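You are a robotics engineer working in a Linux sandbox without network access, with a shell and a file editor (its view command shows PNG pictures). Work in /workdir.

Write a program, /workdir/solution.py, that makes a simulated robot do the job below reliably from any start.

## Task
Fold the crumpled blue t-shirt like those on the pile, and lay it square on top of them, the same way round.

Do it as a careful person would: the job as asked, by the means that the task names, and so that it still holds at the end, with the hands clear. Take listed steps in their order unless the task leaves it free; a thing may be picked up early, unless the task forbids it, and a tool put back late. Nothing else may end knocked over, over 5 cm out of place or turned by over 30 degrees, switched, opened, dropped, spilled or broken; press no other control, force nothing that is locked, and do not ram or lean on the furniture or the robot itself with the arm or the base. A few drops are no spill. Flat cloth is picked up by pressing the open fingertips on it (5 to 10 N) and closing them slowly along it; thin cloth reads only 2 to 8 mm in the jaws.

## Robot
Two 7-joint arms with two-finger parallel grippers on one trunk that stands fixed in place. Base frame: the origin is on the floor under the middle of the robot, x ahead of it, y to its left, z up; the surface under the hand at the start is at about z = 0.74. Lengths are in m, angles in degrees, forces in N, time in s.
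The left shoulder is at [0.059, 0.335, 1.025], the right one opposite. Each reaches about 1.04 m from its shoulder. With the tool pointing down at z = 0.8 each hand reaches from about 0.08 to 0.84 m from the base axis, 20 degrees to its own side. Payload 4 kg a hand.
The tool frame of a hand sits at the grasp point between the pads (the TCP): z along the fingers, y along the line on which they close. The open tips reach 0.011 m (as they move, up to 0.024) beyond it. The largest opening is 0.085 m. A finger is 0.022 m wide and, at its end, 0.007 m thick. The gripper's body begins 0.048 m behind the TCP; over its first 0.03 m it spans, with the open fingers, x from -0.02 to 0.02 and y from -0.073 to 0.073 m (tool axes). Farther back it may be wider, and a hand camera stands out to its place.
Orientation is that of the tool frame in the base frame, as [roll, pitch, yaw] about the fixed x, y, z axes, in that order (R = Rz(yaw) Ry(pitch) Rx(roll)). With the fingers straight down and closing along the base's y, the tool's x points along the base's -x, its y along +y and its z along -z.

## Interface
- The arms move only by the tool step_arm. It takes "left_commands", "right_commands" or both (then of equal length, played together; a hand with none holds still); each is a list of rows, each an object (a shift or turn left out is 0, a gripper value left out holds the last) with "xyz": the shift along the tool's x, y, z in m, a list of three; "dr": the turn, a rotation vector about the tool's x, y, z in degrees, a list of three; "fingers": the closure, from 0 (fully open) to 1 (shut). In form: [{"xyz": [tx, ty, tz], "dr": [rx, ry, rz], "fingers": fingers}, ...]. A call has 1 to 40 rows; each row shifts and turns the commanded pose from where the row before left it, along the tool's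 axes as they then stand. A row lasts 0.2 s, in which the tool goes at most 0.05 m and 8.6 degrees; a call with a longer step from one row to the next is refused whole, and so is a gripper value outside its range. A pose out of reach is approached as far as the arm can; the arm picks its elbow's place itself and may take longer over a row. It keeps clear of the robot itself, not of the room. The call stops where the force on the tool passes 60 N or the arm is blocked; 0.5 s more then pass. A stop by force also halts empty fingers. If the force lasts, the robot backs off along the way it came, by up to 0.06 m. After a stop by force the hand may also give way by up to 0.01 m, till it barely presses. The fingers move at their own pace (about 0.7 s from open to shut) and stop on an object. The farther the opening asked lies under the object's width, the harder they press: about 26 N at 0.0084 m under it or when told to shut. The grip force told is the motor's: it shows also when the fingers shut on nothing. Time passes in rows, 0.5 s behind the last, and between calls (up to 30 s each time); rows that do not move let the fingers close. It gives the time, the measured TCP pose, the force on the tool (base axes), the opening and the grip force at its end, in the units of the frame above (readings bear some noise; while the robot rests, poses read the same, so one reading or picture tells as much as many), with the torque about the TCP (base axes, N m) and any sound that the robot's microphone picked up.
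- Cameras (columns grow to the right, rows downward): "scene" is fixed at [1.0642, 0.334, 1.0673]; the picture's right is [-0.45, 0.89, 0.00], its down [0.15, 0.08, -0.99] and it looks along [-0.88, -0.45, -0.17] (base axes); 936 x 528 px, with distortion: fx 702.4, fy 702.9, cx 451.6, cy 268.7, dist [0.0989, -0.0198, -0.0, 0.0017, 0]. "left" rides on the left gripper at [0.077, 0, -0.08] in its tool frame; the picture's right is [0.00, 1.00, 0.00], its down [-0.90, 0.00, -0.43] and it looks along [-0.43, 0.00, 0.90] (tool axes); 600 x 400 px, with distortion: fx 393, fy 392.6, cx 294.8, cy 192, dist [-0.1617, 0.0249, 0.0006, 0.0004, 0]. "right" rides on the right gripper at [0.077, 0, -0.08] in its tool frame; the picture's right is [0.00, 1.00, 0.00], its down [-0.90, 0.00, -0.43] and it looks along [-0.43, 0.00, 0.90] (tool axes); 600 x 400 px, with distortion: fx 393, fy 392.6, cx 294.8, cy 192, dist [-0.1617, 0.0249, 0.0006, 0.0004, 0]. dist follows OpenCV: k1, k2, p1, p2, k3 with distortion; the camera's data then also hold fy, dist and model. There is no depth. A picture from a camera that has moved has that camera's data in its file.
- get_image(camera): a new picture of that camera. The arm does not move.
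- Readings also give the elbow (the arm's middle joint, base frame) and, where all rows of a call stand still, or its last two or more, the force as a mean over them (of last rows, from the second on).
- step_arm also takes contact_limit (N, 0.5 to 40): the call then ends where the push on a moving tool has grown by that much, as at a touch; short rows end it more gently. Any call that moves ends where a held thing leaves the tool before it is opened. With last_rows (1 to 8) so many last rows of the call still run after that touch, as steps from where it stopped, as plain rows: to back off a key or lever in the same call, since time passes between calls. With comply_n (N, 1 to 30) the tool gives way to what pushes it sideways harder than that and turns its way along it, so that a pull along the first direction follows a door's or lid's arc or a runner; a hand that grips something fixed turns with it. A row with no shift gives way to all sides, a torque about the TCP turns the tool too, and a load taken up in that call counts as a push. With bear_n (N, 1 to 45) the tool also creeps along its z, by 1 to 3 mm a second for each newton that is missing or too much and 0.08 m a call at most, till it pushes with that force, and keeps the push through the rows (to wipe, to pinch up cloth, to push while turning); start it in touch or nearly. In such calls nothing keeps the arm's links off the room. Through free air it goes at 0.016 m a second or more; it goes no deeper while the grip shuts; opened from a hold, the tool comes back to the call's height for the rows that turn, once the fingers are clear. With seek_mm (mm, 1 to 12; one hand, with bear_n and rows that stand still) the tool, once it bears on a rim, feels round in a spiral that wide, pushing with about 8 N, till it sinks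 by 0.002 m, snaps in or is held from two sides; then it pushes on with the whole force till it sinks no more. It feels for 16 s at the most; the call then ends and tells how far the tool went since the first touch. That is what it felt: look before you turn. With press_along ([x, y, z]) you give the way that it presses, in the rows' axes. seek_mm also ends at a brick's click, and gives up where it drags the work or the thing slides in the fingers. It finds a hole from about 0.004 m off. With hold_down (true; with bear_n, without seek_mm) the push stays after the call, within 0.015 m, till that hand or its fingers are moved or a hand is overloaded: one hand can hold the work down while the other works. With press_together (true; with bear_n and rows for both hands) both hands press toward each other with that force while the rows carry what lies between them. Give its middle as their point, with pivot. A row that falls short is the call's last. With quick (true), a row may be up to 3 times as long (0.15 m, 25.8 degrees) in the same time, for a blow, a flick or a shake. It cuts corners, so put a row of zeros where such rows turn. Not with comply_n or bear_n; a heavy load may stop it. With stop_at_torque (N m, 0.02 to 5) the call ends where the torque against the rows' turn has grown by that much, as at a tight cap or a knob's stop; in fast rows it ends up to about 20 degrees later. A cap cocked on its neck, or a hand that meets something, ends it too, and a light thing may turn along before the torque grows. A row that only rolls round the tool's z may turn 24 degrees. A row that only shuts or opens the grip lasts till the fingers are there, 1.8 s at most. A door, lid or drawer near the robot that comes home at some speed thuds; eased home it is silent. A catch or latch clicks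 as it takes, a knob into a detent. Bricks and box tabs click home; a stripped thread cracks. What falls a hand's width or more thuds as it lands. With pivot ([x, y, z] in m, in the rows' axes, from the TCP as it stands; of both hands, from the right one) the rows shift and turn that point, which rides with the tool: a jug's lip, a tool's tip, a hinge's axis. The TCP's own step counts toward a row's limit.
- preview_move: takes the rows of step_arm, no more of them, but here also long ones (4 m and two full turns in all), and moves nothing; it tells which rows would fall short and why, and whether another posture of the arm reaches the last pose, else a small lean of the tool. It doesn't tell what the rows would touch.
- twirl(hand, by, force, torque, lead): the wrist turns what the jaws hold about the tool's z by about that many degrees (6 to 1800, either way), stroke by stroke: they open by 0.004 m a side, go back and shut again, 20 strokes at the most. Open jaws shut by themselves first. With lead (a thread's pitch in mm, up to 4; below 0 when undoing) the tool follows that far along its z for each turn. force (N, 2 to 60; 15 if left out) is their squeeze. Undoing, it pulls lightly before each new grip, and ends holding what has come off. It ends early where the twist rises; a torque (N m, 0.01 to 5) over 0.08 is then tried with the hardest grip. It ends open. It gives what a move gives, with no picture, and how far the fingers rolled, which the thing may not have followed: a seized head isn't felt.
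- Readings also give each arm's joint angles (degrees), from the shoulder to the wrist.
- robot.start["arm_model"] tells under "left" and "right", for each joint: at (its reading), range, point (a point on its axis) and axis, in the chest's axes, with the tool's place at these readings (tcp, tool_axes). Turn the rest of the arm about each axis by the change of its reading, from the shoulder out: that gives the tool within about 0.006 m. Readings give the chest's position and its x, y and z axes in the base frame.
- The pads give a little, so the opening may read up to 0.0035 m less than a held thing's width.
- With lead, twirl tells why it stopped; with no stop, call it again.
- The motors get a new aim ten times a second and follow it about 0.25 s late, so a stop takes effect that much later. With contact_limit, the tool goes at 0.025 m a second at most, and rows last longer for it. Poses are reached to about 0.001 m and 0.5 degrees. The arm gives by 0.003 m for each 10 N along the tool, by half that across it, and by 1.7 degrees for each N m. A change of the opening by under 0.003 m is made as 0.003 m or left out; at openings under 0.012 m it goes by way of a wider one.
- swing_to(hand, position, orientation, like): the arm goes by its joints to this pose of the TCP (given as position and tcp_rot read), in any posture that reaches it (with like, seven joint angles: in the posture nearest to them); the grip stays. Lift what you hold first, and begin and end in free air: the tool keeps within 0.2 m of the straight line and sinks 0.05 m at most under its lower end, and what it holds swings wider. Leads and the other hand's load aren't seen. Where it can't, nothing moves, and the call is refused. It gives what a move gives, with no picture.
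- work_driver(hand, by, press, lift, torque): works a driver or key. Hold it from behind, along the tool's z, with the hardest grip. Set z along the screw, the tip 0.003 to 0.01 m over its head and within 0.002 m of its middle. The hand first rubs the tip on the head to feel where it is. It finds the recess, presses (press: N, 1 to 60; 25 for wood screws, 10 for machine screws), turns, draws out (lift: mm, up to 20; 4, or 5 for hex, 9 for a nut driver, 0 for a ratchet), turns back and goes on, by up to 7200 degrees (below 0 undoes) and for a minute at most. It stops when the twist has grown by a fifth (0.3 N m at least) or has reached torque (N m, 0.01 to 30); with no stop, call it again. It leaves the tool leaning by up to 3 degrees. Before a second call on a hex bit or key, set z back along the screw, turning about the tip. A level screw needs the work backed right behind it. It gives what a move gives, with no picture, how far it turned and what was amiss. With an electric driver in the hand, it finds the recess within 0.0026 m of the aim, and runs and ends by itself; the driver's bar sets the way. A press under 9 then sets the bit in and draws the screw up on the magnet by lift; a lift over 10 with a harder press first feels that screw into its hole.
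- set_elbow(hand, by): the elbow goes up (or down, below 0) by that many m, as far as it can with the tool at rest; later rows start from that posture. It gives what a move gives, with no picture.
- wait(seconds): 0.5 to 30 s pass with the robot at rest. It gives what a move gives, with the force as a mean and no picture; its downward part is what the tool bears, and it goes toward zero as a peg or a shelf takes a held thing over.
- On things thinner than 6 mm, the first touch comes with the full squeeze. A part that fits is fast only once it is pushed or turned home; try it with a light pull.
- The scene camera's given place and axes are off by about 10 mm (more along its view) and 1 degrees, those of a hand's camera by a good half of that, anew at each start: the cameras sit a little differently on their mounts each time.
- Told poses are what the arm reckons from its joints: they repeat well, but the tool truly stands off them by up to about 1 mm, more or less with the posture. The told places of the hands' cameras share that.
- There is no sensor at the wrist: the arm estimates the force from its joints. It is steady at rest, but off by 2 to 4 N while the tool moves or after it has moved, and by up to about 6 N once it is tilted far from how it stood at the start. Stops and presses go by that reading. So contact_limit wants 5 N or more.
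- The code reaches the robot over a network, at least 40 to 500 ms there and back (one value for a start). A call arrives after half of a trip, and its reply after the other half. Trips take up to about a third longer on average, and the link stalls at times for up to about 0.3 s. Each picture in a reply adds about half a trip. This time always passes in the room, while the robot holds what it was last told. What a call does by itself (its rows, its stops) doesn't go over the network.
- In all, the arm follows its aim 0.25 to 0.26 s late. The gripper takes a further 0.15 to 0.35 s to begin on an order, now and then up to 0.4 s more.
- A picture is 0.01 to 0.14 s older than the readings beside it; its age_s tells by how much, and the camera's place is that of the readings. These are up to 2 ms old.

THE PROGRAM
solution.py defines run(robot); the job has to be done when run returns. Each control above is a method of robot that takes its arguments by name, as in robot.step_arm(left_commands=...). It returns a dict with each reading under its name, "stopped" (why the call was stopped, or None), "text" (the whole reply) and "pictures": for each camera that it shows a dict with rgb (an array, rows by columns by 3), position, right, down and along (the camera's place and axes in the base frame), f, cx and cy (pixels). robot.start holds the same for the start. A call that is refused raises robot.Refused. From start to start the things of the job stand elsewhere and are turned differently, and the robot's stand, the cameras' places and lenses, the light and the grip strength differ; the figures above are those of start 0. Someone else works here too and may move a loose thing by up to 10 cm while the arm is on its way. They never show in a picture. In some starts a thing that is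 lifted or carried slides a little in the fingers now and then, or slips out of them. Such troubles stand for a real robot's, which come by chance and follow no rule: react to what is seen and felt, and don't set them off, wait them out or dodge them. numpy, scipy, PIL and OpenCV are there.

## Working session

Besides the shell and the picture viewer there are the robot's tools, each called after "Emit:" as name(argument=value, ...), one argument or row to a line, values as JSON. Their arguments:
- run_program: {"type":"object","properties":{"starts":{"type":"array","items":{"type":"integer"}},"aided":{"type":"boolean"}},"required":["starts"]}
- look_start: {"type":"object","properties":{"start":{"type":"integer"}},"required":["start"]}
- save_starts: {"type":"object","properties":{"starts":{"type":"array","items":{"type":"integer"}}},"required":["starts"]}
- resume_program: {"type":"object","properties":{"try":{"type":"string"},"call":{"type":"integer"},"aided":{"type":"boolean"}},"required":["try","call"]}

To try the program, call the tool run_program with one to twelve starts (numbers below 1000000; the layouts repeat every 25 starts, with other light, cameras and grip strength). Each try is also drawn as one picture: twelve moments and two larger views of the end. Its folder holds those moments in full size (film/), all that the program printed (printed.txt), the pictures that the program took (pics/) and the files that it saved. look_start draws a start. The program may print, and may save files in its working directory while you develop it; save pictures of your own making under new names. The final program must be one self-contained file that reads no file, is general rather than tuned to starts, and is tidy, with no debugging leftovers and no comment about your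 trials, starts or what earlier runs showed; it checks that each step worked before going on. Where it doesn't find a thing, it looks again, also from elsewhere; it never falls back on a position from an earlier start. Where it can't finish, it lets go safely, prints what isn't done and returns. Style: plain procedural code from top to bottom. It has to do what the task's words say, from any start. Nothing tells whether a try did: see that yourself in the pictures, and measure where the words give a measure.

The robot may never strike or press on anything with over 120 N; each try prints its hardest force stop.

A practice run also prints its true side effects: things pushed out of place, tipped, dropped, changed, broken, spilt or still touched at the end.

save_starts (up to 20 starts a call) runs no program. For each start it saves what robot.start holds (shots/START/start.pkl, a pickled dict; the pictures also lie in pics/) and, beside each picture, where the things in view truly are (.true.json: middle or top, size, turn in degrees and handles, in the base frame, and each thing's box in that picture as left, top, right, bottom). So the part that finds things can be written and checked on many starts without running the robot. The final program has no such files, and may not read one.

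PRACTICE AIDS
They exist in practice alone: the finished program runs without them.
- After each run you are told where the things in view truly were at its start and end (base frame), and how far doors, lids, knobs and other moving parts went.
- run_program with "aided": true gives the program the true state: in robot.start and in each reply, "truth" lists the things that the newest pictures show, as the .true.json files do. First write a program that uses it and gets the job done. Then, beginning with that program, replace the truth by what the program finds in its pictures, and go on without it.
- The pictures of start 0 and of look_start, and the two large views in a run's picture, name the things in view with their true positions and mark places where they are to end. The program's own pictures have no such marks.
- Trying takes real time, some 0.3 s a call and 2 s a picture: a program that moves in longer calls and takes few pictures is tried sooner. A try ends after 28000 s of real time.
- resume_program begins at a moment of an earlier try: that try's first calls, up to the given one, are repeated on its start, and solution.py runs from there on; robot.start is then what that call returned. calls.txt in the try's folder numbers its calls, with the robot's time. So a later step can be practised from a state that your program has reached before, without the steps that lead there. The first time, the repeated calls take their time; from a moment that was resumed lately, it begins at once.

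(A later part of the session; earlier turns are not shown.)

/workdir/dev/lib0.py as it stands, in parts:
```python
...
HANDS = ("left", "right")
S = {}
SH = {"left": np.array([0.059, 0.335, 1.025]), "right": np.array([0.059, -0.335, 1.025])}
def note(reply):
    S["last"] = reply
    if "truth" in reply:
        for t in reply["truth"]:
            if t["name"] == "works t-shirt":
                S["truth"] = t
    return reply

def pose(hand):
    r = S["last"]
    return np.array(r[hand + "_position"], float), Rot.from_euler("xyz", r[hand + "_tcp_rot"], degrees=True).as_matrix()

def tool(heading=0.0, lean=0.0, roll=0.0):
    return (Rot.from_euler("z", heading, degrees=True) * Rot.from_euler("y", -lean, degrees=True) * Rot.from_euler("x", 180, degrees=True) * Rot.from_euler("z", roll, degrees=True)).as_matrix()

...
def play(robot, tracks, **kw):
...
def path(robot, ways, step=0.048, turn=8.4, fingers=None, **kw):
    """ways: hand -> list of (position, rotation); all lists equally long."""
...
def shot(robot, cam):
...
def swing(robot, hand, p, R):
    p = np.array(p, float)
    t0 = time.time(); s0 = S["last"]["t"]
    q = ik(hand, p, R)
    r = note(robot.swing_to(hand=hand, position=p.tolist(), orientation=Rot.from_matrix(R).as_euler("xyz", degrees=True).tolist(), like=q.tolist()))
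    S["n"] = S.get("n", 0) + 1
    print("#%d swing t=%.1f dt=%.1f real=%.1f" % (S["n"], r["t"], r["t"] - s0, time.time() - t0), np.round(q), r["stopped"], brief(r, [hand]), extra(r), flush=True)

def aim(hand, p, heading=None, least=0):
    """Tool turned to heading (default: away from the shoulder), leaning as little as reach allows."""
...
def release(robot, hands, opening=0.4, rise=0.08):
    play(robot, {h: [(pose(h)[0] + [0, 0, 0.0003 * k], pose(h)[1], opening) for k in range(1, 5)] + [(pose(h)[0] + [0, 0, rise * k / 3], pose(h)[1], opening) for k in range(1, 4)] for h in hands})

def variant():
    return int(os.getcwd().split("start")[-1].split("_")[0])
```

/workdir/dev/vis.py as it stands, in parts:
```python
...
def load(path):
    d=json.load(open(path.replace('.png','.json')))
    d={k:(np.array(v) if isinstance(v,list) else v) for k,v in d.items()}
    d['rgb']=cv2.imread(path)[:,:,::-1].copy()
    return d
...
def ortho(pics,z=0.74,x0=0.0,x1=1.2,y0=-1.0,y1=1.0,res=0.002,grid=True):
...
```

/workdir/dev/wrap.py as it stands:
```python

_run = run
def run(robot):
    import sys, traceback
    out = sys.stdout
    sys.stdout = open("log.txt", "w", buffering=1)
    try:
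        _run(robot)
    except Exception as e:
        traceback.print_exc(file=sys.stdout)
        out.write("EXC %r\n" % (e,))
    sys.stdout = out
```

```bash
cd /workdir; cat >> dev/lib0.py <<'E'

def lean_for(hand, p, heading, lean):
    """The lean nearest to the wanted one at which the arm, elbow up, reaches p."""
    t = np.radians(np.arange(-45, 121, 0.5)); h = np.radians(heading)
    z = np.column_stack([np.sin(t) * np.cos(h), np.sin(t) * np.sin(h), -np.cos(t)])
    w = p - SH[hand] - 0.31 * z; n = np.linalg.norm(w, axis=1); u = w / n[:, None]
    a = np.arccos(np.clip((n * n + 0.314 ** 2 - 0.421 ** 2) / (2 * n * 0.314), -1, 1))
    up = np.array([0, 0, 1.0]) - u * u[:, 2:]; up /= np.linalg.norm(up, axis=1)[:, None]
    bend = np.degrees(np.arccos(np.clip(((u * np.cos(a)[:, None] - up * np.sin(a)[:, None]) * z).sum(1), -1, 1)))
    miss = np.maximum(n - 0.70, 0) + np.maximum(0.28 - n, 0) + np.maximum(bend - 106, 0) * 0.005
    k = np.argmin(miss * 3000 + np.abs(np.degrees(t) - lean))
    return np.degrees(t[k]), miss[k]

def stance(hand):
    p, R = pose(hand)
    heading = np.degrees(np.arctan2(R[0, 1], -R[1, 1]))
    B = tool(heading).T @ R
    return np.r_[p, heading, np.degrees(np.arctan2(B[0, 2], B[2, 2]))]

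def travel(robot, left=None, right=None, step=0.048, fingers=None, **kw):
    """left/right: list of [x, y, z, heading, lean]"""
    ways = {h: np.vstack([stance(h), np.atleast_2d(w)]) for h, w in (("left", left), ("right", right)) if w is not None}
    legs = len(next(iter(ways.values()))) - 1
    s = np.linspace(0, legs, 40 * legs + 1)
    dense = {}
    for h, w in ways.items():
        d = np.column_stack([np.interp(s, np.arange(legs + 1), w[:, k]) for k in range(5)])
        fit = np.array([lean_for(h, q[:3], q[3], q[4]) for q in d])
        if fit[:, 1].max() > 0.02: print("  beyond reach", h, fit[:, 1].max().round(3), d[fit[:, 1].argmax()].round(2))
        d[1:, 4] = fit[1:, 0]
        dense[h] = d
    k = 3 if kw.get("quick") else 1
    cost = np.max([np.maximum(np.linalg.norm(np.diff(d[:, :3], axis=0), axis=1) / step, np.linalg.norm(np.diff(d[:, 3:], axis=0), axis=1) / (8.0 * k)) for d in dense.values()], axis=0)
    clock = np.r_[0, np.cumsum(cost + 1e-6)]
    ticks = np.linspace(0, clock[-1], int(clock[-1]) + 2)[1:]
    tracks = {}
    for h, d in dense.items():
        q = np.column_stack([np.interp(ticks, clock, d[:, k]) for k in range(5)])
        tracks[h] = [(a[:3], tool(a[3], a[4]), (fingers or {}).get(h)) for a in q]
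    return play(robot, tracks, **kw)

def pinch2(robot, spots, opening=0.4, press=7, top=0.745):
    """spots: hand -> (xy, heading)"""
    ways = {}
    for h, (xy, heading) in spots.items():
        lean = lean_for(h, np.array([*xy, 0.79]), heading, 0)[0]
        R = tool(heading, lean)
        p = np.array([*xy, top + 0.012 + 0.011 * abs(np.sin(np.radians(lean)))]) - 0.022 * R[:, 2]
        ways[h] = [[*(p + [0, 0, 0.08]), heading, lean], [*p, heading, lean]]
    travel(robot, **ways, fingers={h: opening for h in spots})
    fs = [opening] * 5 + list(np.linspace(opening, 1, 6)[1:]) + [1.0] * 3
    play(robot, {h: [(pose(h)[0] + pose(h)[1][:, 0] * 0.0002 * (k % 2), pose(h)[1], f) for k, f in enumerate(fs)] for h in spots}, bear_n=press)
E
cat > dev/e3.py <<'E'
def corners(robot, cam="left"):
    shot(robot, cam)
    return np.array(S["truth"]["own_corners"])

def inward(c, i, d=0.015):
    m = np.array(S["truth"]["centre"][:2]) - c[i, :2]
    return c[i, :2] + d * m / np.linalg.norm(m)

def lay(robot, yc, sep, x0, x1, hang, hl=-10, hr=10):
    def both(x, z, s=sep):
        return [x, yc + s / 2, z, hl, 10], [x, yc - s / 2, z, hr, 10]
    pl, pr = stance("left"), stance("right")
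    s0 = np.linalg.norm((pl - pr)[:2])
    a = [(pl + [0, 0, 0.1, 0, 0], pr + [0, 0, 0.1, 0, 0]), both(x0, 0.76 + hang + 0.05, min(s0, sep)), both(x0, 0.76 + hang + 0.05)]
    travel(robot, left=[w[0] for w in a], right=[w[1] for w in a])
    shot(robot, "scene")
    a = [both(x0 + (x1 - x0) * 0.1, 0.76 + hang - 0.04), both(x0 + (x1 - x0) * 0.55, 0.76 + hang * 0.45), both(x1, 0.785)]
    travel(robot, left=[w[0] for w in a], right=[w[1] for w in a], step=0.04)

def overview(robot, yc, xf):
    travel(robot, left=[xf + 0.2, yc + 0.15, 1.33, 0, 28], right=[xf + 0.2, yc - 0.15, 1.33, 0, 28], fingers={"left": 0, "right": 0})
    shot(robot, "right")
    return corners(robot)

def run(robot):
    note(robot.start)
    S["model"] = robot.start["arm_model"]; S["chest"] = np.array(robot.start["chest position"])
    v = variant() // 25
    pile = max((t for t in robot.start["truth"] if t["name"].startswith("folded")), key=lambda t: t["centre"][2])["centre"]
    xf, yc = pile[0] - 0.24, pile[1] + 0.58
    c = np.array(S["truth"]["own_corners"])
    swing(robot, "left", *aim("left", [0.42, yc + 0.15, 1.05], 0))
    swing(robot, "right", *aim("right", [0.42, yc - 0.5, 1.1], 0))
    pinch2(robot, {"left": (inward(c, 3), -20)})
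    travel(robot, left=[stance("left") + [0.03, 0.03, 0.25, 0, 0], [xf + 0.2, yc - 0.25, 1.53, -40, 60], [xf + 0.2, yc - 0.2, 1.5, -40, 60], [xf + 0.2, yc + 0.25, 1.15, -20, 30]])
    travel(robot, right=[xf + 0.15, yc - 0.25, 1.1, 20, 25])
    c = corners(robot, "right")
    pinch2(robot, {"right": (inward(c, 1), 10)})
    if v % 2 == 1:
        release(robot, ["left"], rise=0.03)
        travel(robot, left=[xf + 0.15, yc + 0.6, 1.2, -20, 30], right=[xf + 0.2, yc - 0.05, 1.56, 30, 70])
        travel(robot, left=[xf + 0.2, yc + 0.55, 1.3, -70, 85])
        shot(robot, "left"); shot(robot, "scene")
        travel(robot, right=[[xf + 0.25, yc + 0.15, 1.52, 30, 70], [xf + 0.25, yc - 0.5, 0.95, 0, 10]])
        travel(robot, left=[xf + 0.2, yc, 1.3, -20, 28])
        corners(robot)
        return
    lay(robot, yc, 0.70, xf + 0.5, xf + 0.08, 0.45)
    release(robot, HANDS)
    c = overview(robot, yc, xf)
    a, b = (2, 3) if c[2, 1] > c[3, 1] else (3, 2)
    pinch2(robot, {"left": (inward(c, a), -10), "right": (inward(c, b), 20)})
    lay(robot, yc, 0.62, xf + 0.55, xf + 0.08, 0.55)
    release(robot, HANDS)
    c = overview(robot, yc, xf)
    a, b = (0, 1) if c[0, 1] > c[1, 1] else (1, 0)
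    pinch2(robot, {"left": (inward(c, a, 0.02), 0), "right": (inward(c, b, 0.02), 15)})
    if variant() in (0, 9, 2, 21):
        lay(robot, yc, 0.42, xf + 0.6, xf + 0.05, 0.6)
    else:
        lay(robot, yc, 0.42, xf + 0.1, xf + 0.64, 0.6)
    release(robot, HANDS)
    c = overview(robot, yc, xf)
E
cat dev/lib0.py dev/e3.py dev/wrap.py > solution.py; python3 dev/mock.py 0 25 50 9 34 59 2 27 52 21; grep -h beyond /tmp/mock/*/log.txt | sort | uniq -c
```

```text
13:#12 left SHORT row 14 0.014 0 [-68.  75. -78.  14. -40. 117.  68.]', '']
13:#12 left SHORT row 6 0.008 0 [-85.  43. -62.  30.   2. 117.  78.]', '']
13:#12 left SHORT row 12 0.010 0 [ -79.   74. -114.   14.    9.  116.   67.]', '']
0 t=87
25 t=53
50 t=86
9 t=86
34 t=50
59 t=86
2 t=88
27 t=53
52 t=87
21 t=87
      1   beyond reach left 0.065 [  0.37   0.7    1.24 -42.08  36.12]
      1   beyond reach left 0.077 [  0.37   0.72   1.25 -42.5   54.75]
      1   beyond reach left 0.105 [  0.43   0.75   1.26 -52.47  89.25]
      1   beyond reach left 0.105 [  0.43   0.76   1.27 -52.5   66.1 ]
      1   beyond reach left 0.116 [  0.49   0.67   1.29 -67.38 103.98]
      1   beyond reach left 0.118 [  0.5    0.69   1.3  -67.5   82.25]
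      2   beyond reach right 0.028 [ 0.9   0.1   1.41 10.   10.  ]
```

```bash
cd /workdir; sed -i 's/travel(robot, left=\[xf + 0.15, yc + 0.6, 1.2, -20, 30\]/travel(robot, left=[xf + 0.1, yc + 0.4, 1.2, 0, 30]/; /-70, 85\]/d; s/shot(robot, "left"); shot(robot, "scene")/shot(robot, "scene")/' dev/e3.py; cat dev/lib0.py dev/e3.py dev/wrap.py > solution.py; python3 dev/mock.py 25 34 27
```

```text
25 t=44
34 t=44
27 t=45
```

Emit:
run_program(
  starts=[0,25,50,9,34,59,2,27,52,21,46,71],
  aided=true,
)

```text
start 0: the program ran to its end; ended at 127 s after 34 calls; force stops 0; side effects: none; picture: runs/007_start0/film.png
truly, at the start (base frame, m): works t-shirt middle [0.534, -0.022, 0.771], its own corners (two of the hem, then the upper outer ends) [[0.459, -0.029, 0.742], [0.496, -0.126, 0.741], [0.623, -0.007, 0.741], [0.364, -0.054, 0.741]], the middle of its top edge [0.544, 0.011, 0.742], 16% lying open; folded works t-shirt middle [0.539, -0.44, 0.789], turned -90.0 degrees; folded works t-shirt middle [0.55, -0.432, 0.769], turned -89.0 degrees; folded works t-shirt middle [0.546, -0.442, 0.749], turned -91.0 degrees
truly, at the end (base frame, m): works t-shirt middle [0.656, 0.15, 0.747], its own corners (two of the hem, then the upper outer ends) [[0.363, 0.36, 0.755], [0.35, -0.068, 0.763], [0.85, -0.114, 0.754], [0.845, 0.375, 0.76]], the middle of its top edge [0.9, 0.153, 0.742], 79% lying open

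start 25: the program ran to its end; ended at 68 s after 15 calls; force stops 0; side effects: wt tee is still touched; picture: runs/007_start25/film.png
truly, at the start (base frame, m): works t-shirt middle [0.534, -0.022, 0.771], its own corners (two of the hem, then the upper outer ends) [[0.459, -0.029, 0.742], [0.496, -0.126, 0.741], [0.623, -0.007, 0.741], [0.364, -0.054, 0.741]], the middle of its top edge [0.544, 0.011, 0.742], 16% lying open; folded works t-shirt middle [0.539, -0.44, 0.789], turned -90.0 degrees; folded works t-shirt middle [0.55, -0.432, 0.769], turned -89.0 degrees; folded works t-shirt middle [0.546, -0.442, 0.749], turned -91.0 degrees
truly, at the end (base frame, m): works t-shirt middle [0.566, -0.141, 0.794], its own corners (two of the hem, then the upper outer ends) [[0.513, -0.193, 0.752], [0.556, -0.358, 0.923], [0.546, -0.375, 0.863], [0.608, 0.163, 0.741]], the middle of its top edge [0.515, -0.107, 0.75], 26% lying open; folded works t-shirt middle [0.539, -0.44, 0.789], turned -90.0 degrees; folded works t-shirt middle [0.55, -0.432, 0.769], turned -89.0 degrees; folded works t-shirt middle [0.546, -0.442, 0.749], turned -91.0 degrees

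start 50: the program ran to its end; ended at 137 s after 34 calls; force stops 0; side effects: none; picture: runs/007_start50/film.png
truly, at the start (base frame, m): works t-shirt middle [0.534, -0.022, 0.771], its own corners (two of the hem, then the upper outer ends) [[0.459, -0.029, 0.742], [0.496, -0.126, 0.741], [0.623, -0.007, 0.741], [0.364, -0.054, 0.741]], the middle of its top edge [0.544, 0.011, 0.742], 16% lying open; folded works t-shirt middle [0.539, -0.44, 0.789], turned -90.0 degrees; folded works t-shirt middle [0.55, -0.432, 0.769], turned -89.0 degrees; folded works t-shirt middle [0.546, -0.442, 0.749], turned -91.0 degrees
truly, at the end (base frame, m): works t-shirt middle [0.609, 0.142, 0.749], its own corners (two of the hem, then the upper outer ends) [[0.963, 0.359, 0.742], [0.965, -0.052, 0.742], [0.451, -0.068, 0.741], [0.449, 0.388, 0.747]], the middle of its top edge [0.366, 0.129, 0.742], 82% lying open

start 9: the program ran to its end; ended at 126 s after 34 calls; force stops 0; side effects: none; picture: runs/007_start9/film.png
truly, at the start (base frame, m): works t-shirt middle [0.477, 0.037, 0.77], its own corners (two of the hem, then the upper outer ends) [[0.401, 0.034, 0.742], [0.432, -0.064, 0.741], [0.567, 0.046, 0.741], [0.305, 0.016, 0.741]], the middle of its top edge [0.488, 0.07, 0.742], 16% lying open; folded works t-shirt middle [0.439, -0.44, 0.789], turned -90.0 degrees; folded works t-shirt middle [0.45, -0.432, 0.769], turned -89.0 degrees; folded works t-shirt middle [0.446, -0.442, 0.749], turned -91.0 degrees
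truly, at the end (base frame, m): works t-shirt middle [0.398, 0.264, 0.753], its own corners (two of the hem, then the upper outer ends) [[0.239, 0.349, 0.748], [0.296, 0.063, 0.767], [0.463, 0.312, 0.743], [0.641, 0.418, 0.741]], the middle of its top edge [0.26, 0.404, 0.744], 38% lying open

start 34: the program ran to its end; ended at 63 s after 15 calls; force stops 0; side effects: wt tee is still touched; picture: runs/007_start34/film.png
truly, at the start (base frame, m): works t-shirt middle [0.477, 0.037, 0.77], its own corners (two of the hem, then the upper outer ends) [[0.401, 0.034, 0.742], [0.432, -0.064, 0.741], [0.567, 0.046, 0.741], [0.305, 0.016, 0.741]], the middle of its top edge [0.488, 0.069, 0.742], 16% lying open; folded works t-shirt middle [0.439, -0.44, 0.789], turned -90.0 degrees; folded works t-shirt middle [0.45, -0.432, 0.769], turned -89.0 degrees
truly, at the end (base frame, m): works t-shirt middle [0.47, -0.052, 0.782], its own corners (two of the hem, then the upper outer ends) [[0.5, 0.267, 0.742], [0.394, 0.03, 0.741], [0.473, -0.37, 0.892], [0.532, 0.218, 0.746]], the middle of its top edge [0.522, -0.133, 0.742], 29% lying open; folded works t-shirt middle [0.439, -0.44, 0.789], turned -90.0 degrees; folded works t-shirt middle [0.45, -0.432, 0.769], turned -89.0 degrees; folded works t-shirt middle [0.446, -0.442, 0.749], turned -91.0 degrees

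start 59: the program ran to its end; ended at 115 s after 34 calls; force stops 0; side effects: none; picture: runs/007_start59/film.png
truly, at the start (base frame, m): works t-shirt middle [0.477, 0.037, 0.77], its own corners (two of the hem, then the upper outer ends) [[0.401, 0.034, 0.742], [0.432, -0.064, 0.741], [0.567, 0.046, 0.741], [0.305, 0.016, 0.741]], the middle of its top edge [0.488, 0.069, 0.742], 16% lying open; folded works t-shirt middle [0.439, -0.44, 0.789], turned -90.0 degrees; folded works t-shirt middle [0.45, -0.432, 0.769], turned -89.0 degrees; folded works t-shirt middle [0.446, -0.442, 0.749], turned -91.0 degrees
truly, at the end (base frame, m): works t-shirt middle [0.536, 0.122, 0.747], its own corners (two of the hem, then the upper outer ends) [[0.869, 0.357, 0.742], [0.869, -0.084, 0.741], [0.403, -0.095, 0.741], [0.338, 0.361, 0.746]], the middle of its top edge [0.277, 0.103, 0.742], 82% lying open

start 2: the program ran to its end; ended at 121 s after 32 calls; force stops 1, the hardest at 60 N; side effects: none; picture: runs/007_start2/film.png
truly, at the start (base frame, m): works t-shirt middle [0.521, -0.016, 0.77], its own corners (two of the hem, then the upper outer ends) [[0.458, -0.06, 0.742], [0.538, -0.125, 0.741], [0.591, 0.041, 0.741], [0.387, -0.126, 0.741]], the middle of its top edge [0.512, 0.018, 0.742], 16% lying open; folded works t-shirt middle [0.489, -0.39, 0.789], turned -90.0 degrees; folded works t-shirt middle [0.5, -0.382, 0.769], turned -89.0 degrees; folded works t-shirt middle [0.496, -0.392, 0.749], turned -91.0 degrees
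truly, at the end (base frame, m): works t-shirt middle [0.765, 0.193, 0.785], its own corners (two of the hem, then the upper outer ends) [[0.829, 0.24, 0.742], [0.803, 0.212, 0.744], [0.794, 0.083, 0.918], [0.781, 0.318, 0.744]], the middle of its top edge [0.81, 0.048, 0.747], 15% lying open
EXC Refused('row 1 steps farther than a row can; nothing moved')

start 27: the program ran to its end; ended at 71 s after 15 calls; force stops 0; side effects: wt tee is still touched; picture: runs/007_start27/film.png
truly, at the start (base frame, m): works t-shirt middle [0.521, -0.016, 0.77], its own corners (two of the hem, then the upper outer ends) [[0.458, -0.06, 0.742], [0.538, -0.125, 0.741], [0.591, 0.041, 0.741], [0.387, -0.126, 0.741]], the middle of its top edge [0.512, 0.018, 0.742], 16% lying open; folded works t-shirt middle [0.489, -0.39, 0.789], turned -90.0 degrees; folded works t-shirt middle [0.5, -0.382, 0.769], turned -89.0 degrees
truly, at the end (base frame, m): works t-shirt middle [0.508, -0.045, 0.791], its own corners (two of the hem, then the upper outer ends) [[0.556, 0.25, 0.742], [0.438, 0.013, 0.752], [0.484, -0.334, 0.853], [0.584, 0.225, 0.754]], the middle of its top edge [0.543, -0.115, 0.742], 28% lying open; folded works t-shirt middle [0.489, -0.39, 0.789], turned -90.0 degrees; folded works t-shirt middle [0.5, -0.382, 0.769], turned -89.0 degrees; folded works t-shirt middle [0.496, -0.392, 0.749], turned -91.0 degrees

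start 52: the program ran to its end; ended at 133 s after 34 calls; force stops 0; side effects: none; picture: runs/007_start52/film.png
truly, at the start (base frame, m): works t-shirt middle [0.521, -0.016, 0.77], its own corners (two of the hem, then the upper outer ends) [[0.458, -0.06, 0.742], [0.538, -0.125, 0.741], [0.591, 0.041, 0.741], [0.387, -0.126, 0.741]], the middle of its top edge [0.512, 0.018, 0.742], 16% lying open; folded works t-shirt middle [0.489, -0.39, 0.789], turned -90.0 degrees; folded works t-shirt middle [0.5, -0.382, 0.769], turned -89.0 degrees; folded works t-shirt middle [0.496, -0.392, 0.749], turned -91.0 degrees
truly, at the end (base frame, m): works t-shirt middle [0.567, 0.179, 0.748], its own corners (two of the hem, then the upper outer ends) [[0.914, 0.411, 0.742], [0.914, -0.037, 0.741], [0.396, -0.065, 0.741], [0.386, 0.415, 0.741]], the middle of its top edge [0.335, 0.183, 0.742], 83% lying open

start 21: the program ran to its end; ended at 126 s after 34 calls; force stops 1, the hardest at 60 N; side effects: none; picture: runs/007_start21/film.png
truly, at the start (base frame, m): works t-shirt middle [0.554, 0.023, 0.77], its own corners (two of the hem, then the upper outer ends) [[0.48, 0.004, 0.742], [0.533, -0.085, 0.741], [0.638, 0.054, 0.741], [0.391, -0.037, 0.741]], the middle of its top edge [0.557, 0.058, 0.742], 16% lying open; folded works t-shirt middle [0.539, -0.44, 0.789], turned -90.0 degrees; folded works t-shirt middle [0.55, -0.432, 0.769], turned -89.0 degrees; folded works t-shirt middle [0.546, -0.442, 0.749], turned -91.0 degrees
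truly, at the end (base frame, m): works t-shirt middle [0.544, 0.353, 0.762], its own corners (two of the hem, then the upper outer ends) [[0.379, 0.352, 0.754], [0.68, 0.28, 0.742], [0.54, 0.241, 0.748], [0.72, 0.451, 0.741]], the middle of its top edge [0.39, 0.427, 0.76], 25% lying open

start 46: the program ran to its end; ended at 57 s after 15 calls; force stops 0; side effects: wt tee is still touched; picture: runs/007_start46/film.png
truly, at the start (base frame, m): works t-shirt middle [0.554, 0.023, 0.77], its own corners (two of the hem, then the upper outer ends) [[0.48, 0.004, 0.742], [0.533, -0.085, 0.741], [0.638, 0.054, 0.741], [0.391, -0.037, 0.741]], the middle of its top edge [0.557, 0.058, 0.742], 16% lying open; folded works t-shirt middle [0.539, -0.44, 0.789], turned -90.0 degrees; folded works t-shirt middle [0.55, -0.432, 0.769], turned -89.0 degrees; folded works t-shirt middle [0.546, -0.442, 0.749], turned -91.0 degrees
truly, at the end (base frame, m): works t-shirt middle [0.551, -0.151, 0.794], its own corners (two of the hem, then the upper outer ends) [[0.556, -0.145, 0.755], [0.553, -0.361, 0.903], [0.547, -0.372, 0.888], [0.491, 0.111, 0.741]], the middle of its top edge [0.582, -0.122, 0.768], 25% lying open; folded works t-shirt middle [0.539, -0.44, 0.789], turned -90.0 degrees; folded works t-shirt middle [0.55, -0.432, 0.769], turned -89.0 degrees; folded works t-shirt middle [0.546, -0.442, 0.749], turned -91.0 degrees

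start 71: the program ran to its end; ended at 126 s after 34 calls; force stops 0; side effects: none; picture: runs/007_start71/film.png
truly, at the start (base frame, m): works t-shirt middle [0.554, 0.024, 0.77], its own corners (two of the hem, then the upper outer ends) [[0.48, 0.004, 0.742], [0.533, -0.085, 0.741], [0.638, 0.054, 0.741], [0.391, -0.037, 0.741]], the middle of its top edge [0.557, 0.058, 0.742], 16% lying open; folded works t-shirt middle [0.539, -0.44, 0.789], turned -90.0 degrees; folded works t-shirt middle [0.55, -0.432, 0.769], turned -89.0 degrees
truly, at the end (base frame, m): works t-shirt middle [0.62, 0.146, 0.749], its own corners (two of the hem, then the upper outer ends) [[0.97, 0.36, 0.742], [0.968, -0.074, 0.742], [0.442, -0.121, 0.746], [0.465, 0.386, 0.743]], the middle of its top edge [0.369, 0.149, 0.742], 83% lying open
```

```bash
cd /workdir; cut -c1-330 runs/007_start52/log.txt; cat > dev/sheet.py <<'E'
import sys,glob,os
from vis import *
def stops(run):
    fs=sorted(glob.glob(run+'/pics/*.png')); fs=[f for f in fs if 'scene' not in f and '/000_' not in f]
    groups=[]
    for f in fs:
        n=int(os.path.basename(f)[:3])
        if groups and n-groups[-1][-1][0]<=1: groups[-1].append((n,f))
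        else: groups.append([(n,f)])
    return groups
rows=[]
for run in sys.argv[1:]:
    ims=[]
    for g in stops(run):
        o=ortho([load(f) for _,f in g],x0=0.15,x1=1.1,y0=-0.4,y1=0.7,res=0.0026,grid=False)
        cv2.putText(o,run.split('/')[-1]+' %d'%g[0][0],(4,14),0,0.5,(255,255,0),1); ims.append(o)
    ims=(ims+[np.zeros_like(ims[0])]*4)[:4]
    rows.append(np.hstack(ims))
cv2.imwrite('/workdir/dev/m.png',np.vstack(rows)[:,:,::-1])
E
python3 dev/sheet.py runs/007_start{0,50,59,52,71}
```

```text
#1 swing t=8.8 dt=8.8 real=4.8 [-2.  8.  0. 97. -0. 75.  2.] None l p[0.4202, 0.3395, 1.0504] F[-1.0, -1.1, 0.3] w0.0851 q[-1, 7, 0, 97, 0, 74, 1] []
#2 swing t=17.0 dt=8.2 real=5.7 [ 3.  7.  0. 90.  0. 84. -3.] None r p[0.42, -0.3101, 1.1004] F[1.2, 0.3, 0.1] w0.0851 q[4, 6, 1, 89, 0, 84, -2] []
#3 play 12 t=20.9 dt=3.9 real=5.0 None err {'l': [0.2, 0.1, 1.7]} l p[0.3988, -0.1164, 0.7807] F[-2.4, -0.6, -1.2] w0.0511 q[46, 50, -10, 80, 10, 49, -40] []
#4 play 13 t=30.1 dt=9.2 real=80.4 None err {'l': [4.0, 0.4, -12.7]} l p[0.4028, -0.116, 0.768] F[0.7, 3.3, 7.3] w0.0032 q[46, 51, -10, 80, 11, 48, -40] []
#5 play 30 t=37.0 dt=6.9 real=117.5 None err {'l': [0.8, 0.4, -7.0]} l p[0.4498, 0.4404, 1.143] F[-1.5, -2.9, -2.0] w0.0028 q[9, -4, 40, 99, -21, 66, 56] []
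#6 play 6 t=39.6 dt=2.6 real=25.0 None err {'r': [1.8, -0.5, 0.1]} r p[0.4008, -0.0605, 1.1001] F[1.9, -0.6, 2.0] w0.0851 q[26, 1, -19, 100, 13, 56, -32] []
#7 shot right [[0.491, 0.195, 0.751], [0.517, -0.004, 0.742], [0.533, -0.024, 0.741], [0.468, 0.423, 1.108]] [0.496, 0.311, 0.777] 0.24 1.138
#8 play 8 t=42.9 dt=3.3 real=24.7 None err {'r': [-1.0, 1.4, 0.6]} r p[0.5139, 0.0122, 0.7796] F[1.8, -0.8, 1.0] w0.0511 q[29, 52, -13, 78, 13, 51, -36] []
#9 play 13 t=47.8 dt=4.9 real=66.2 None err {'r': [1.0, 0.9, -10.2]} r p[0.5149, 0.0131, 0.7694] F[0.8, 0.2, 7.4] w0.0046 q[29, 52, -13, 79, 13, 49, -36] []
#10 play 15 t=51.5 dt=3.7 real=53.3 None err {'l': [2.1, -8.4, 0.9], 'r': [1.7, 10.7, -3.0]} l p[0.7511, 0.5316, 1.2609] F[-1.8, -9.2, -2.1] w0.0035 q[-16, 36, 34, 35, -53, 80, 43] r p[0.7507, -0.1493, 1.257] F[4.0, 7.0, 0.7] w0.0046 q[11, 32, -12, 36, 12, 71, -8] []
#11 shot scene [[0.736, 0.341, 0.802], [0.706, -0.096, 0.825], [0.783, -0.153, 1.207], [0.771, 0.507, 1.247]] [0.77, 0.156, 1.117] 0.16 1.27
#12 play 17 t=56.1 dt=4.6 real=65.2 None err {'l': [-1.1, -1.2, -2.8], 'r': [3.3, 2.0, 2.6]} l p[0.3279, 0.5388, 0.7822] F[0.3, -14.1, -0.8] w0.0028 q[-33, 31, 17, 132, -56, 21, 109] r p[0.3323, -0.158, 0.7876] F[1.3, 14.5, 2.3] w0.0046 q[40, 27, 5, 139, 26, 4, -52] []
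#13 play 7 t=60.5 dt=4.4 real=34.1 None err {'l': [0.4, 6.6, 1.6], 'r': [-2.6, -6.1, -3.6]} l p[0.3283, 0.5454, 0.8638] F[-1.1, -1.6, -2.2] w0.0514 q[-20, 19, 32, 128, -34, 34, 88] r p[0.3297, -0.1641, 0.864] F[0.5, 1.0, 1.9] w0.0514 q[29, 14, -7, 133, 17, 25, -43] []
#14 play 12 t=63.7 dt=3.2 real=3.0 None err {'l': [1.8, -1.5, -1.2], 'r': [1.8, 0.0, -0.2]} l p[0.4508, 0.3385, 1.3288] F[-0.3, -1.4, -3.5] w0.0851 q[10, -3, 10, 63, 1, 92, 0] r p[0.4508, 0.04, 1.3298] F[4.2, -0.2, 1.4] w0.0851 q[55, 22, -11, 36, 37, 101, -50] []
#15 shot right [[0.731, 0.339, 0.745], [0.701, -0.092, 0.743], [0.365, -0.168, 0.741], [0.33, 0.48, 0.767]] [0.457, 0.152, 0.746] 0.62 0.776
#16 shot left [[0.731, 0.339, 0.745], [0.701, -0.092, 0.743], [0.365, -0.168, 0.741], [0.33, 0.48, 0.767]] [0.457, 0.152, 0.746] 0.62 0.776
#17 play 13 t=68.3 dt=4.6 real=10.1 None err {'l': [1.2, -2.3, -0.5], 'r': [0.7, -1.3, 0.1]} l p[0.3357, 0.4634, 0.7785] F[-1.2, 0.3, -1.6] w0.0511 q[-14, 30, 15, 132, -25, 19, 62] r p[0.3692, -0.1547, 0.7791] F[1.4, -0.9, 1.5] w0.0511 q[24, 33, -7, 123, 10, 23, -20] []
#18 play 13 t=78.6 dt=10.3 real=139.3 None err {'l': [-0.2, -0.1, -10.8], 'r': [0.6, 2.1, -10.8]} l p[0.3355, 0.4633, 0.7677] F[-0.5, -2.2, 7.0] w0.0035 q[-16, 32, 13, 132, -26, 17, 63] r p[0.3698, -0.1526, 0.7683] F[2.0, 2.2, 7.1] w0.0046 q[24, 35, -6, 123, 10, 21, -20] []
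#19 play 18 t=83.1 dt=4.5 real=48.1 None err {'l': [0.3, -3.0, -3.9], 'r': [3.8, 0.2, -5.9]} l p[0.7993, 0.497, 1.3561] F[-0.3, -2.6, -3.1] w0.0035 q[-19, 31, 14, 37, -47, 61, 42] r p[0.8028, -0.1198, 1.3541] F[3.5, 0.4, 1.7] w0.0046 q[17, 30, -2, 36, 12, 53, -11] []
#20 shot scene [[0.858, 0.356, 0.834], [0.842, -0.09, 0.875], [0.825, -0.126, 1.321], [0.805, 0.496, 1.347]] [0.856, 0.191, 1.187] 0.14 1.372
#21 play 19 t=88.1 dt=5.0 real=46.0 None err {'l': [3.5, 0.9, -2.4], 'r': [1.3, -0.2, -0.4]} l p[0.3325, 0.5009, 0.7826] F[-1.9, -2.2, -2.5] w0.0035 q[-39, 29, 0, 136, -49, 10, 97] r p[0.3303, -0.1202, 0.7846] F[2.1, 0.0, 0.6] w0.0046 q[47, 29, 6, 134, 17, 7, -49] []
#22 play 7 t=91.3 dt=3.2 real=25.0 None err {'l': [0.1, 0.1, 0.2], 'r': [0.7, 0.4, -0.2]} l p[0.3326, 0.501, 0.8628] F[-0.5, -1.7, -0.4] w0.0514 q[-22, 15, 21, 132, -28, 29, 76] r p[0.331, -0.1198, 0.8644] F[0.6, -0.7, 0.6] w0.0514 q[41, 16, -1, 129, 13, 26, -44] []
#23 play 12 t=95.2 dt=3.9 real=4.1 None err {'l': [0.2, 1.0, -0.6], 'r': [-0.2, 2.3, -1.3]} l p[0.4492, 0.341, 1.3294] F[-0.8, -0.4, -1.4] w0.0851 q[-1, -3, 1, 63, -1, 92, 3] r p[0.4488, 0.0423, 1.3287] F[2.7, -1.3, 2.3] w0.0851 q[60, 21, -1, 36, 32, 100, -49] []
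#24 shot right [[0.8, 0.357, 0.743], [0.729, -0.089, 0.742], [0.326, -0.131, 0.741], [0.337, 0.515, 0.764]] [0.507, 0.189, 0.746] 0.67 0.777
#25 shot left [[0.8, 0.357, 0.743], [0.729, -0.089, 0.742], [0.326, -0.131, 0.741], [0.337, 0.515, 0.764]] [0.507, 0.189, 0.746] 0.67 0.777
#26 play 14 t=100.0 dt=4.8 real=8.1 None err {'l': [0.0, -1.0, 0.3], 'r': [0.8, 0.8, 0.6]} l p[0.7806, 0.346, 0.7803] F[-1.1, -2.0, -1.3] w0.0511 q[0, 67, 4, 40, -5, 66, 3] r p[0.7149, -0.0743, 0.78] F[1.0, -0.4, 2.6] w0.0511 q[19, 68, -6, 39, 6, 70, -9] []
#27 play 13 t=114.7 dt=14.7 real=100.1 None err {'l': [4.6, -5.4, -13.4], 'r': [1.0, 4.8, -13.6]} l p[0.7852, 0.3406, 0.7669] F[-1.8, -6.1, 6.7] w0.0035 q[0, 69, 4, 38, -5, 66, 3] r p[0.7159, -0.0695, 0.7664] F[-0.3, 3.7, 7.6] w0.0035 q[19, 69, -6, 38, 6, 69, -8] []
#28 play 18 t=119.8 dt=5.1 real=44.7 None err {'l': [3.9, -2.6, -3.5], 'r': [2.5, 2.6, -5.5]} l p[0.3529, 0.3974, 1.4065] F[-1.6, -4.2, -4.6] w0.0035 q[-14, -13, 14, 59, -19, 101, 29] r p[0.3515, -0.0174, 1.4045] F[4.1, 0.6, 2.1] w0.0035 q[64, 7, -9, 42, 37, 105, -44] []
#29 shot scene [[0.38, 0.394, 1.394], [0.375, -0.021, 1.385], [0.348, -0.079, 0.854], [0.392, 0.412, 0.842]] [0.339, 0.181, 0.747] 0.13 1.42
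#30 play 21 t=125.0 dt=5.2 real=40.2 None err {'l': [-1.2, -1.7, -0.9], 'r': [2.5, -2.2, 2.9]} l p[0.8878, 0.3983, 0.7841] F[-1.7, -3.9, -1.5] w0.0035 q[-7, 71, 0, 36, -10, 47, 23] r p[0.8915, -0.0222, 0.7879] F[3.0, 1.0, 2.6] w0.0035 q[23, 73, 2, 37, 11, 31, -21] []
#31 play 7 t=128.7 dt=3.7 real=11.2 None err {'l': [-1.8, -0.1, -0.2], 'r': [-0.3, 1.5, -1.2]} l p[0.886, 0.3982, 0.8639] F[-1.6, -1.2, -2.7] w0.0508 q[-7, 66, 0, 33, -10, 55, 21] r p[0.8912, -0.0207, 0.8667] F[3.1, -0.4, 1.8] w0.0514 q[23, 68, 1, 34, 11, 39, -19] []
#32 play 14 t=132.2 dt=3.5 real=3.3 None err {'l': [-1.5, 1.6, -2.0], 'r': [0.8, 0.0, 0.6]} l p[0.4475, 0.3416, 1.328] F[-0.6, -0.1, -2.9] w0.0847 q[0, -4, 2, 64, -1, 91, 2] r p[0.4498, 0.04, 1.3306] F[2.8, 0.6, 0.9] w0.0851 q[64, 21, 7, 37, 27, 98, -47] []
#33 shot right [[0.914, 0.411, 0.742], [0.914, -0.037, 0.741], [0.396, -0.065, 0.741], [0.386, 0.415, 0.741]] [0.335, 0.183, 0.742] 0.83 0.792
#34 shot left [[0.914, 0.411, 0.742], [0.914, -0.037, 0.741], [0.396, -0.065, 0.741], [0.386, 0.415, 0.741]] [0.335, 0.183, 0.742] 0.83 0.792
```

View /workdir/dev/m.png

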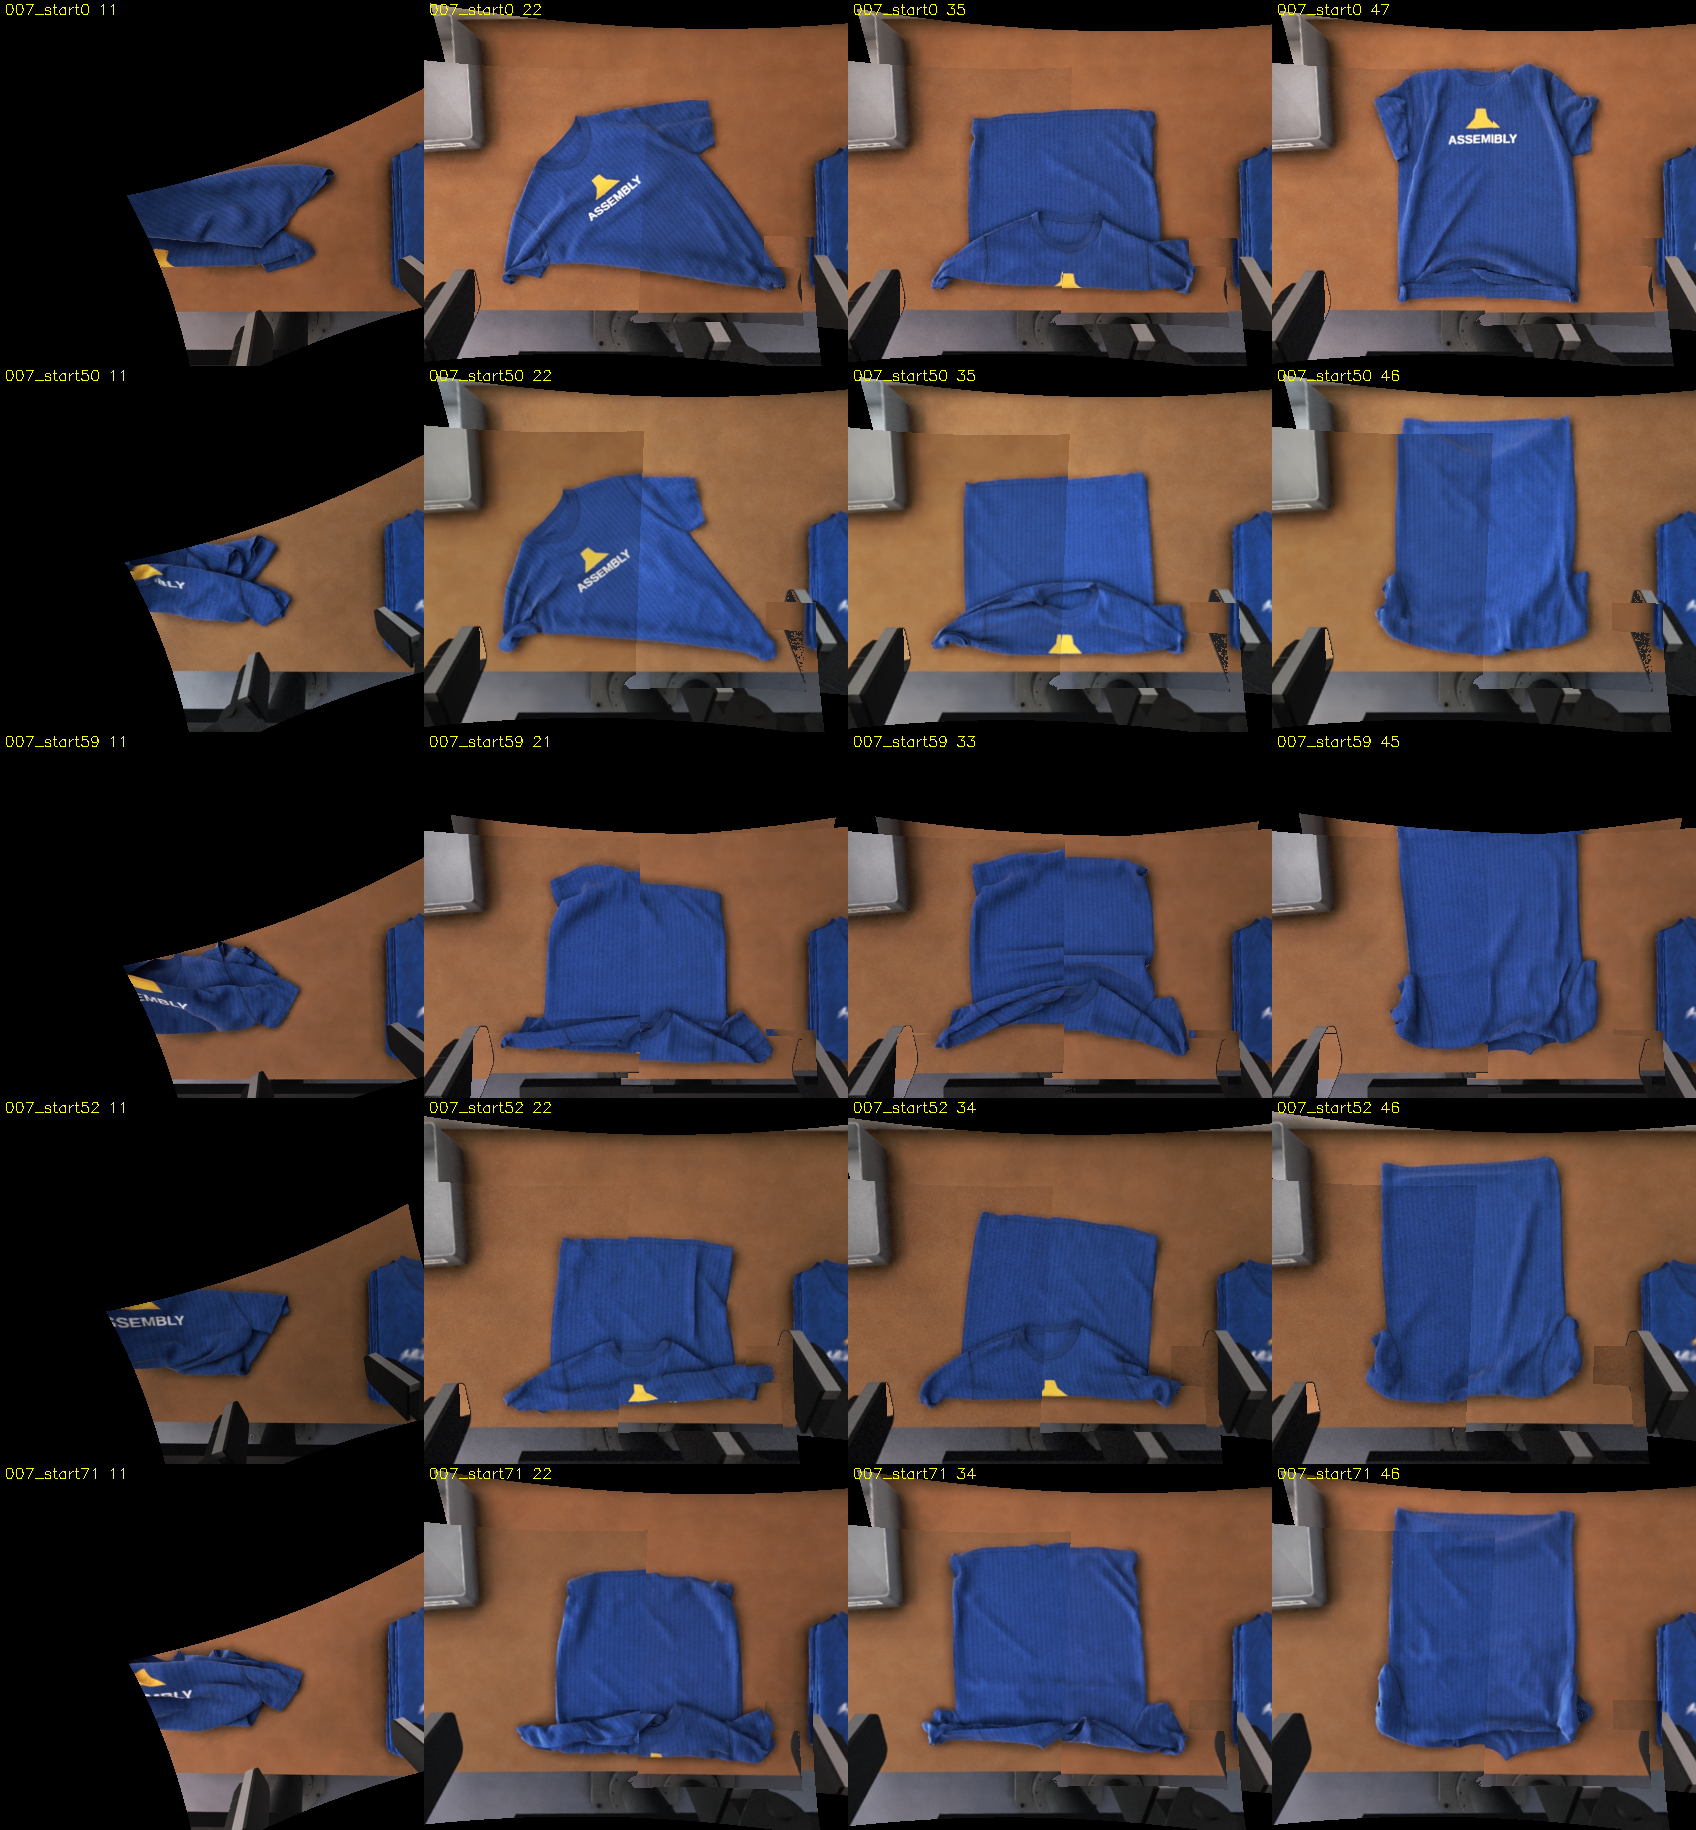

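```bash
cd /workdir/dev; python3 -c "
from vis import *
import glob
ims=[]
for r,n in (('0','047'),('0','022'),('0','035'),('52','046')):
    fs=sorted(glob.glob('../runs/007_start%s/pics/*_left.png'%r))
    f=[f for f in fs if abs(int(f.split('/')[-1][:3])-int(n))<=1][0]
    ims.append(ortho([load(f)],z=0.745,x0=0.28,x1=1.0,y0=-0.28,y1=0.58,res=0.001))
cv2.imwrite('m.png',np.vstack([np.hstack(ims[:2]),np.hstack(ims[2:])])[:,:,::-1])"; cd ..; grep -n "force\|EXC\|reach\|left the\|slip" runs/007_start{2,21,9}/log.txt | cut -c1-420
```

```text
runs/007_start2/log.txt:31:#31 play 7 t=120.4 dt=2.7 real=20.8 stopped in row 1 (left hand): the force on the tool passed its limit at 60 N (the readings are from after the stop); the commanded pose is now the measured one err {'l': [-0.4, 6.1, -80.2], 'r': [-2.2, -4.2, -73.1]} l p[0.7658, 0.3301, 1.3052] F[1.7, -0.1, 0.2] w0.0425 q[-23, 32, -33, 37, -1, 67, 12] r p[0.7561, 0.0117, 1.2992] F[1.1, -0.7, 4.7] w0.0513 q
runs/007_start21/log.txt:28:#28 play 25 t=114.6 dt=6.9 real=66.0 stopped in row 25 (right hand): the force on the tool passed its limit at 60 N (the readings are from after the stop); the commanded pose is now the measured one err {'l': [-2.0, -62.7, 1.6], 'r': [-1.7, 62.4, -12.2]} l p[0.897, 0.2873, 1.4116] F[-2.5, 4.1, 1.7] w0.0048 q[-13, 37, -36, 36, 20, 30, 2] r p[0.8973, -0.0076, 1.3978] F[-0.5, -3.8, -0.9] w0.0
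```

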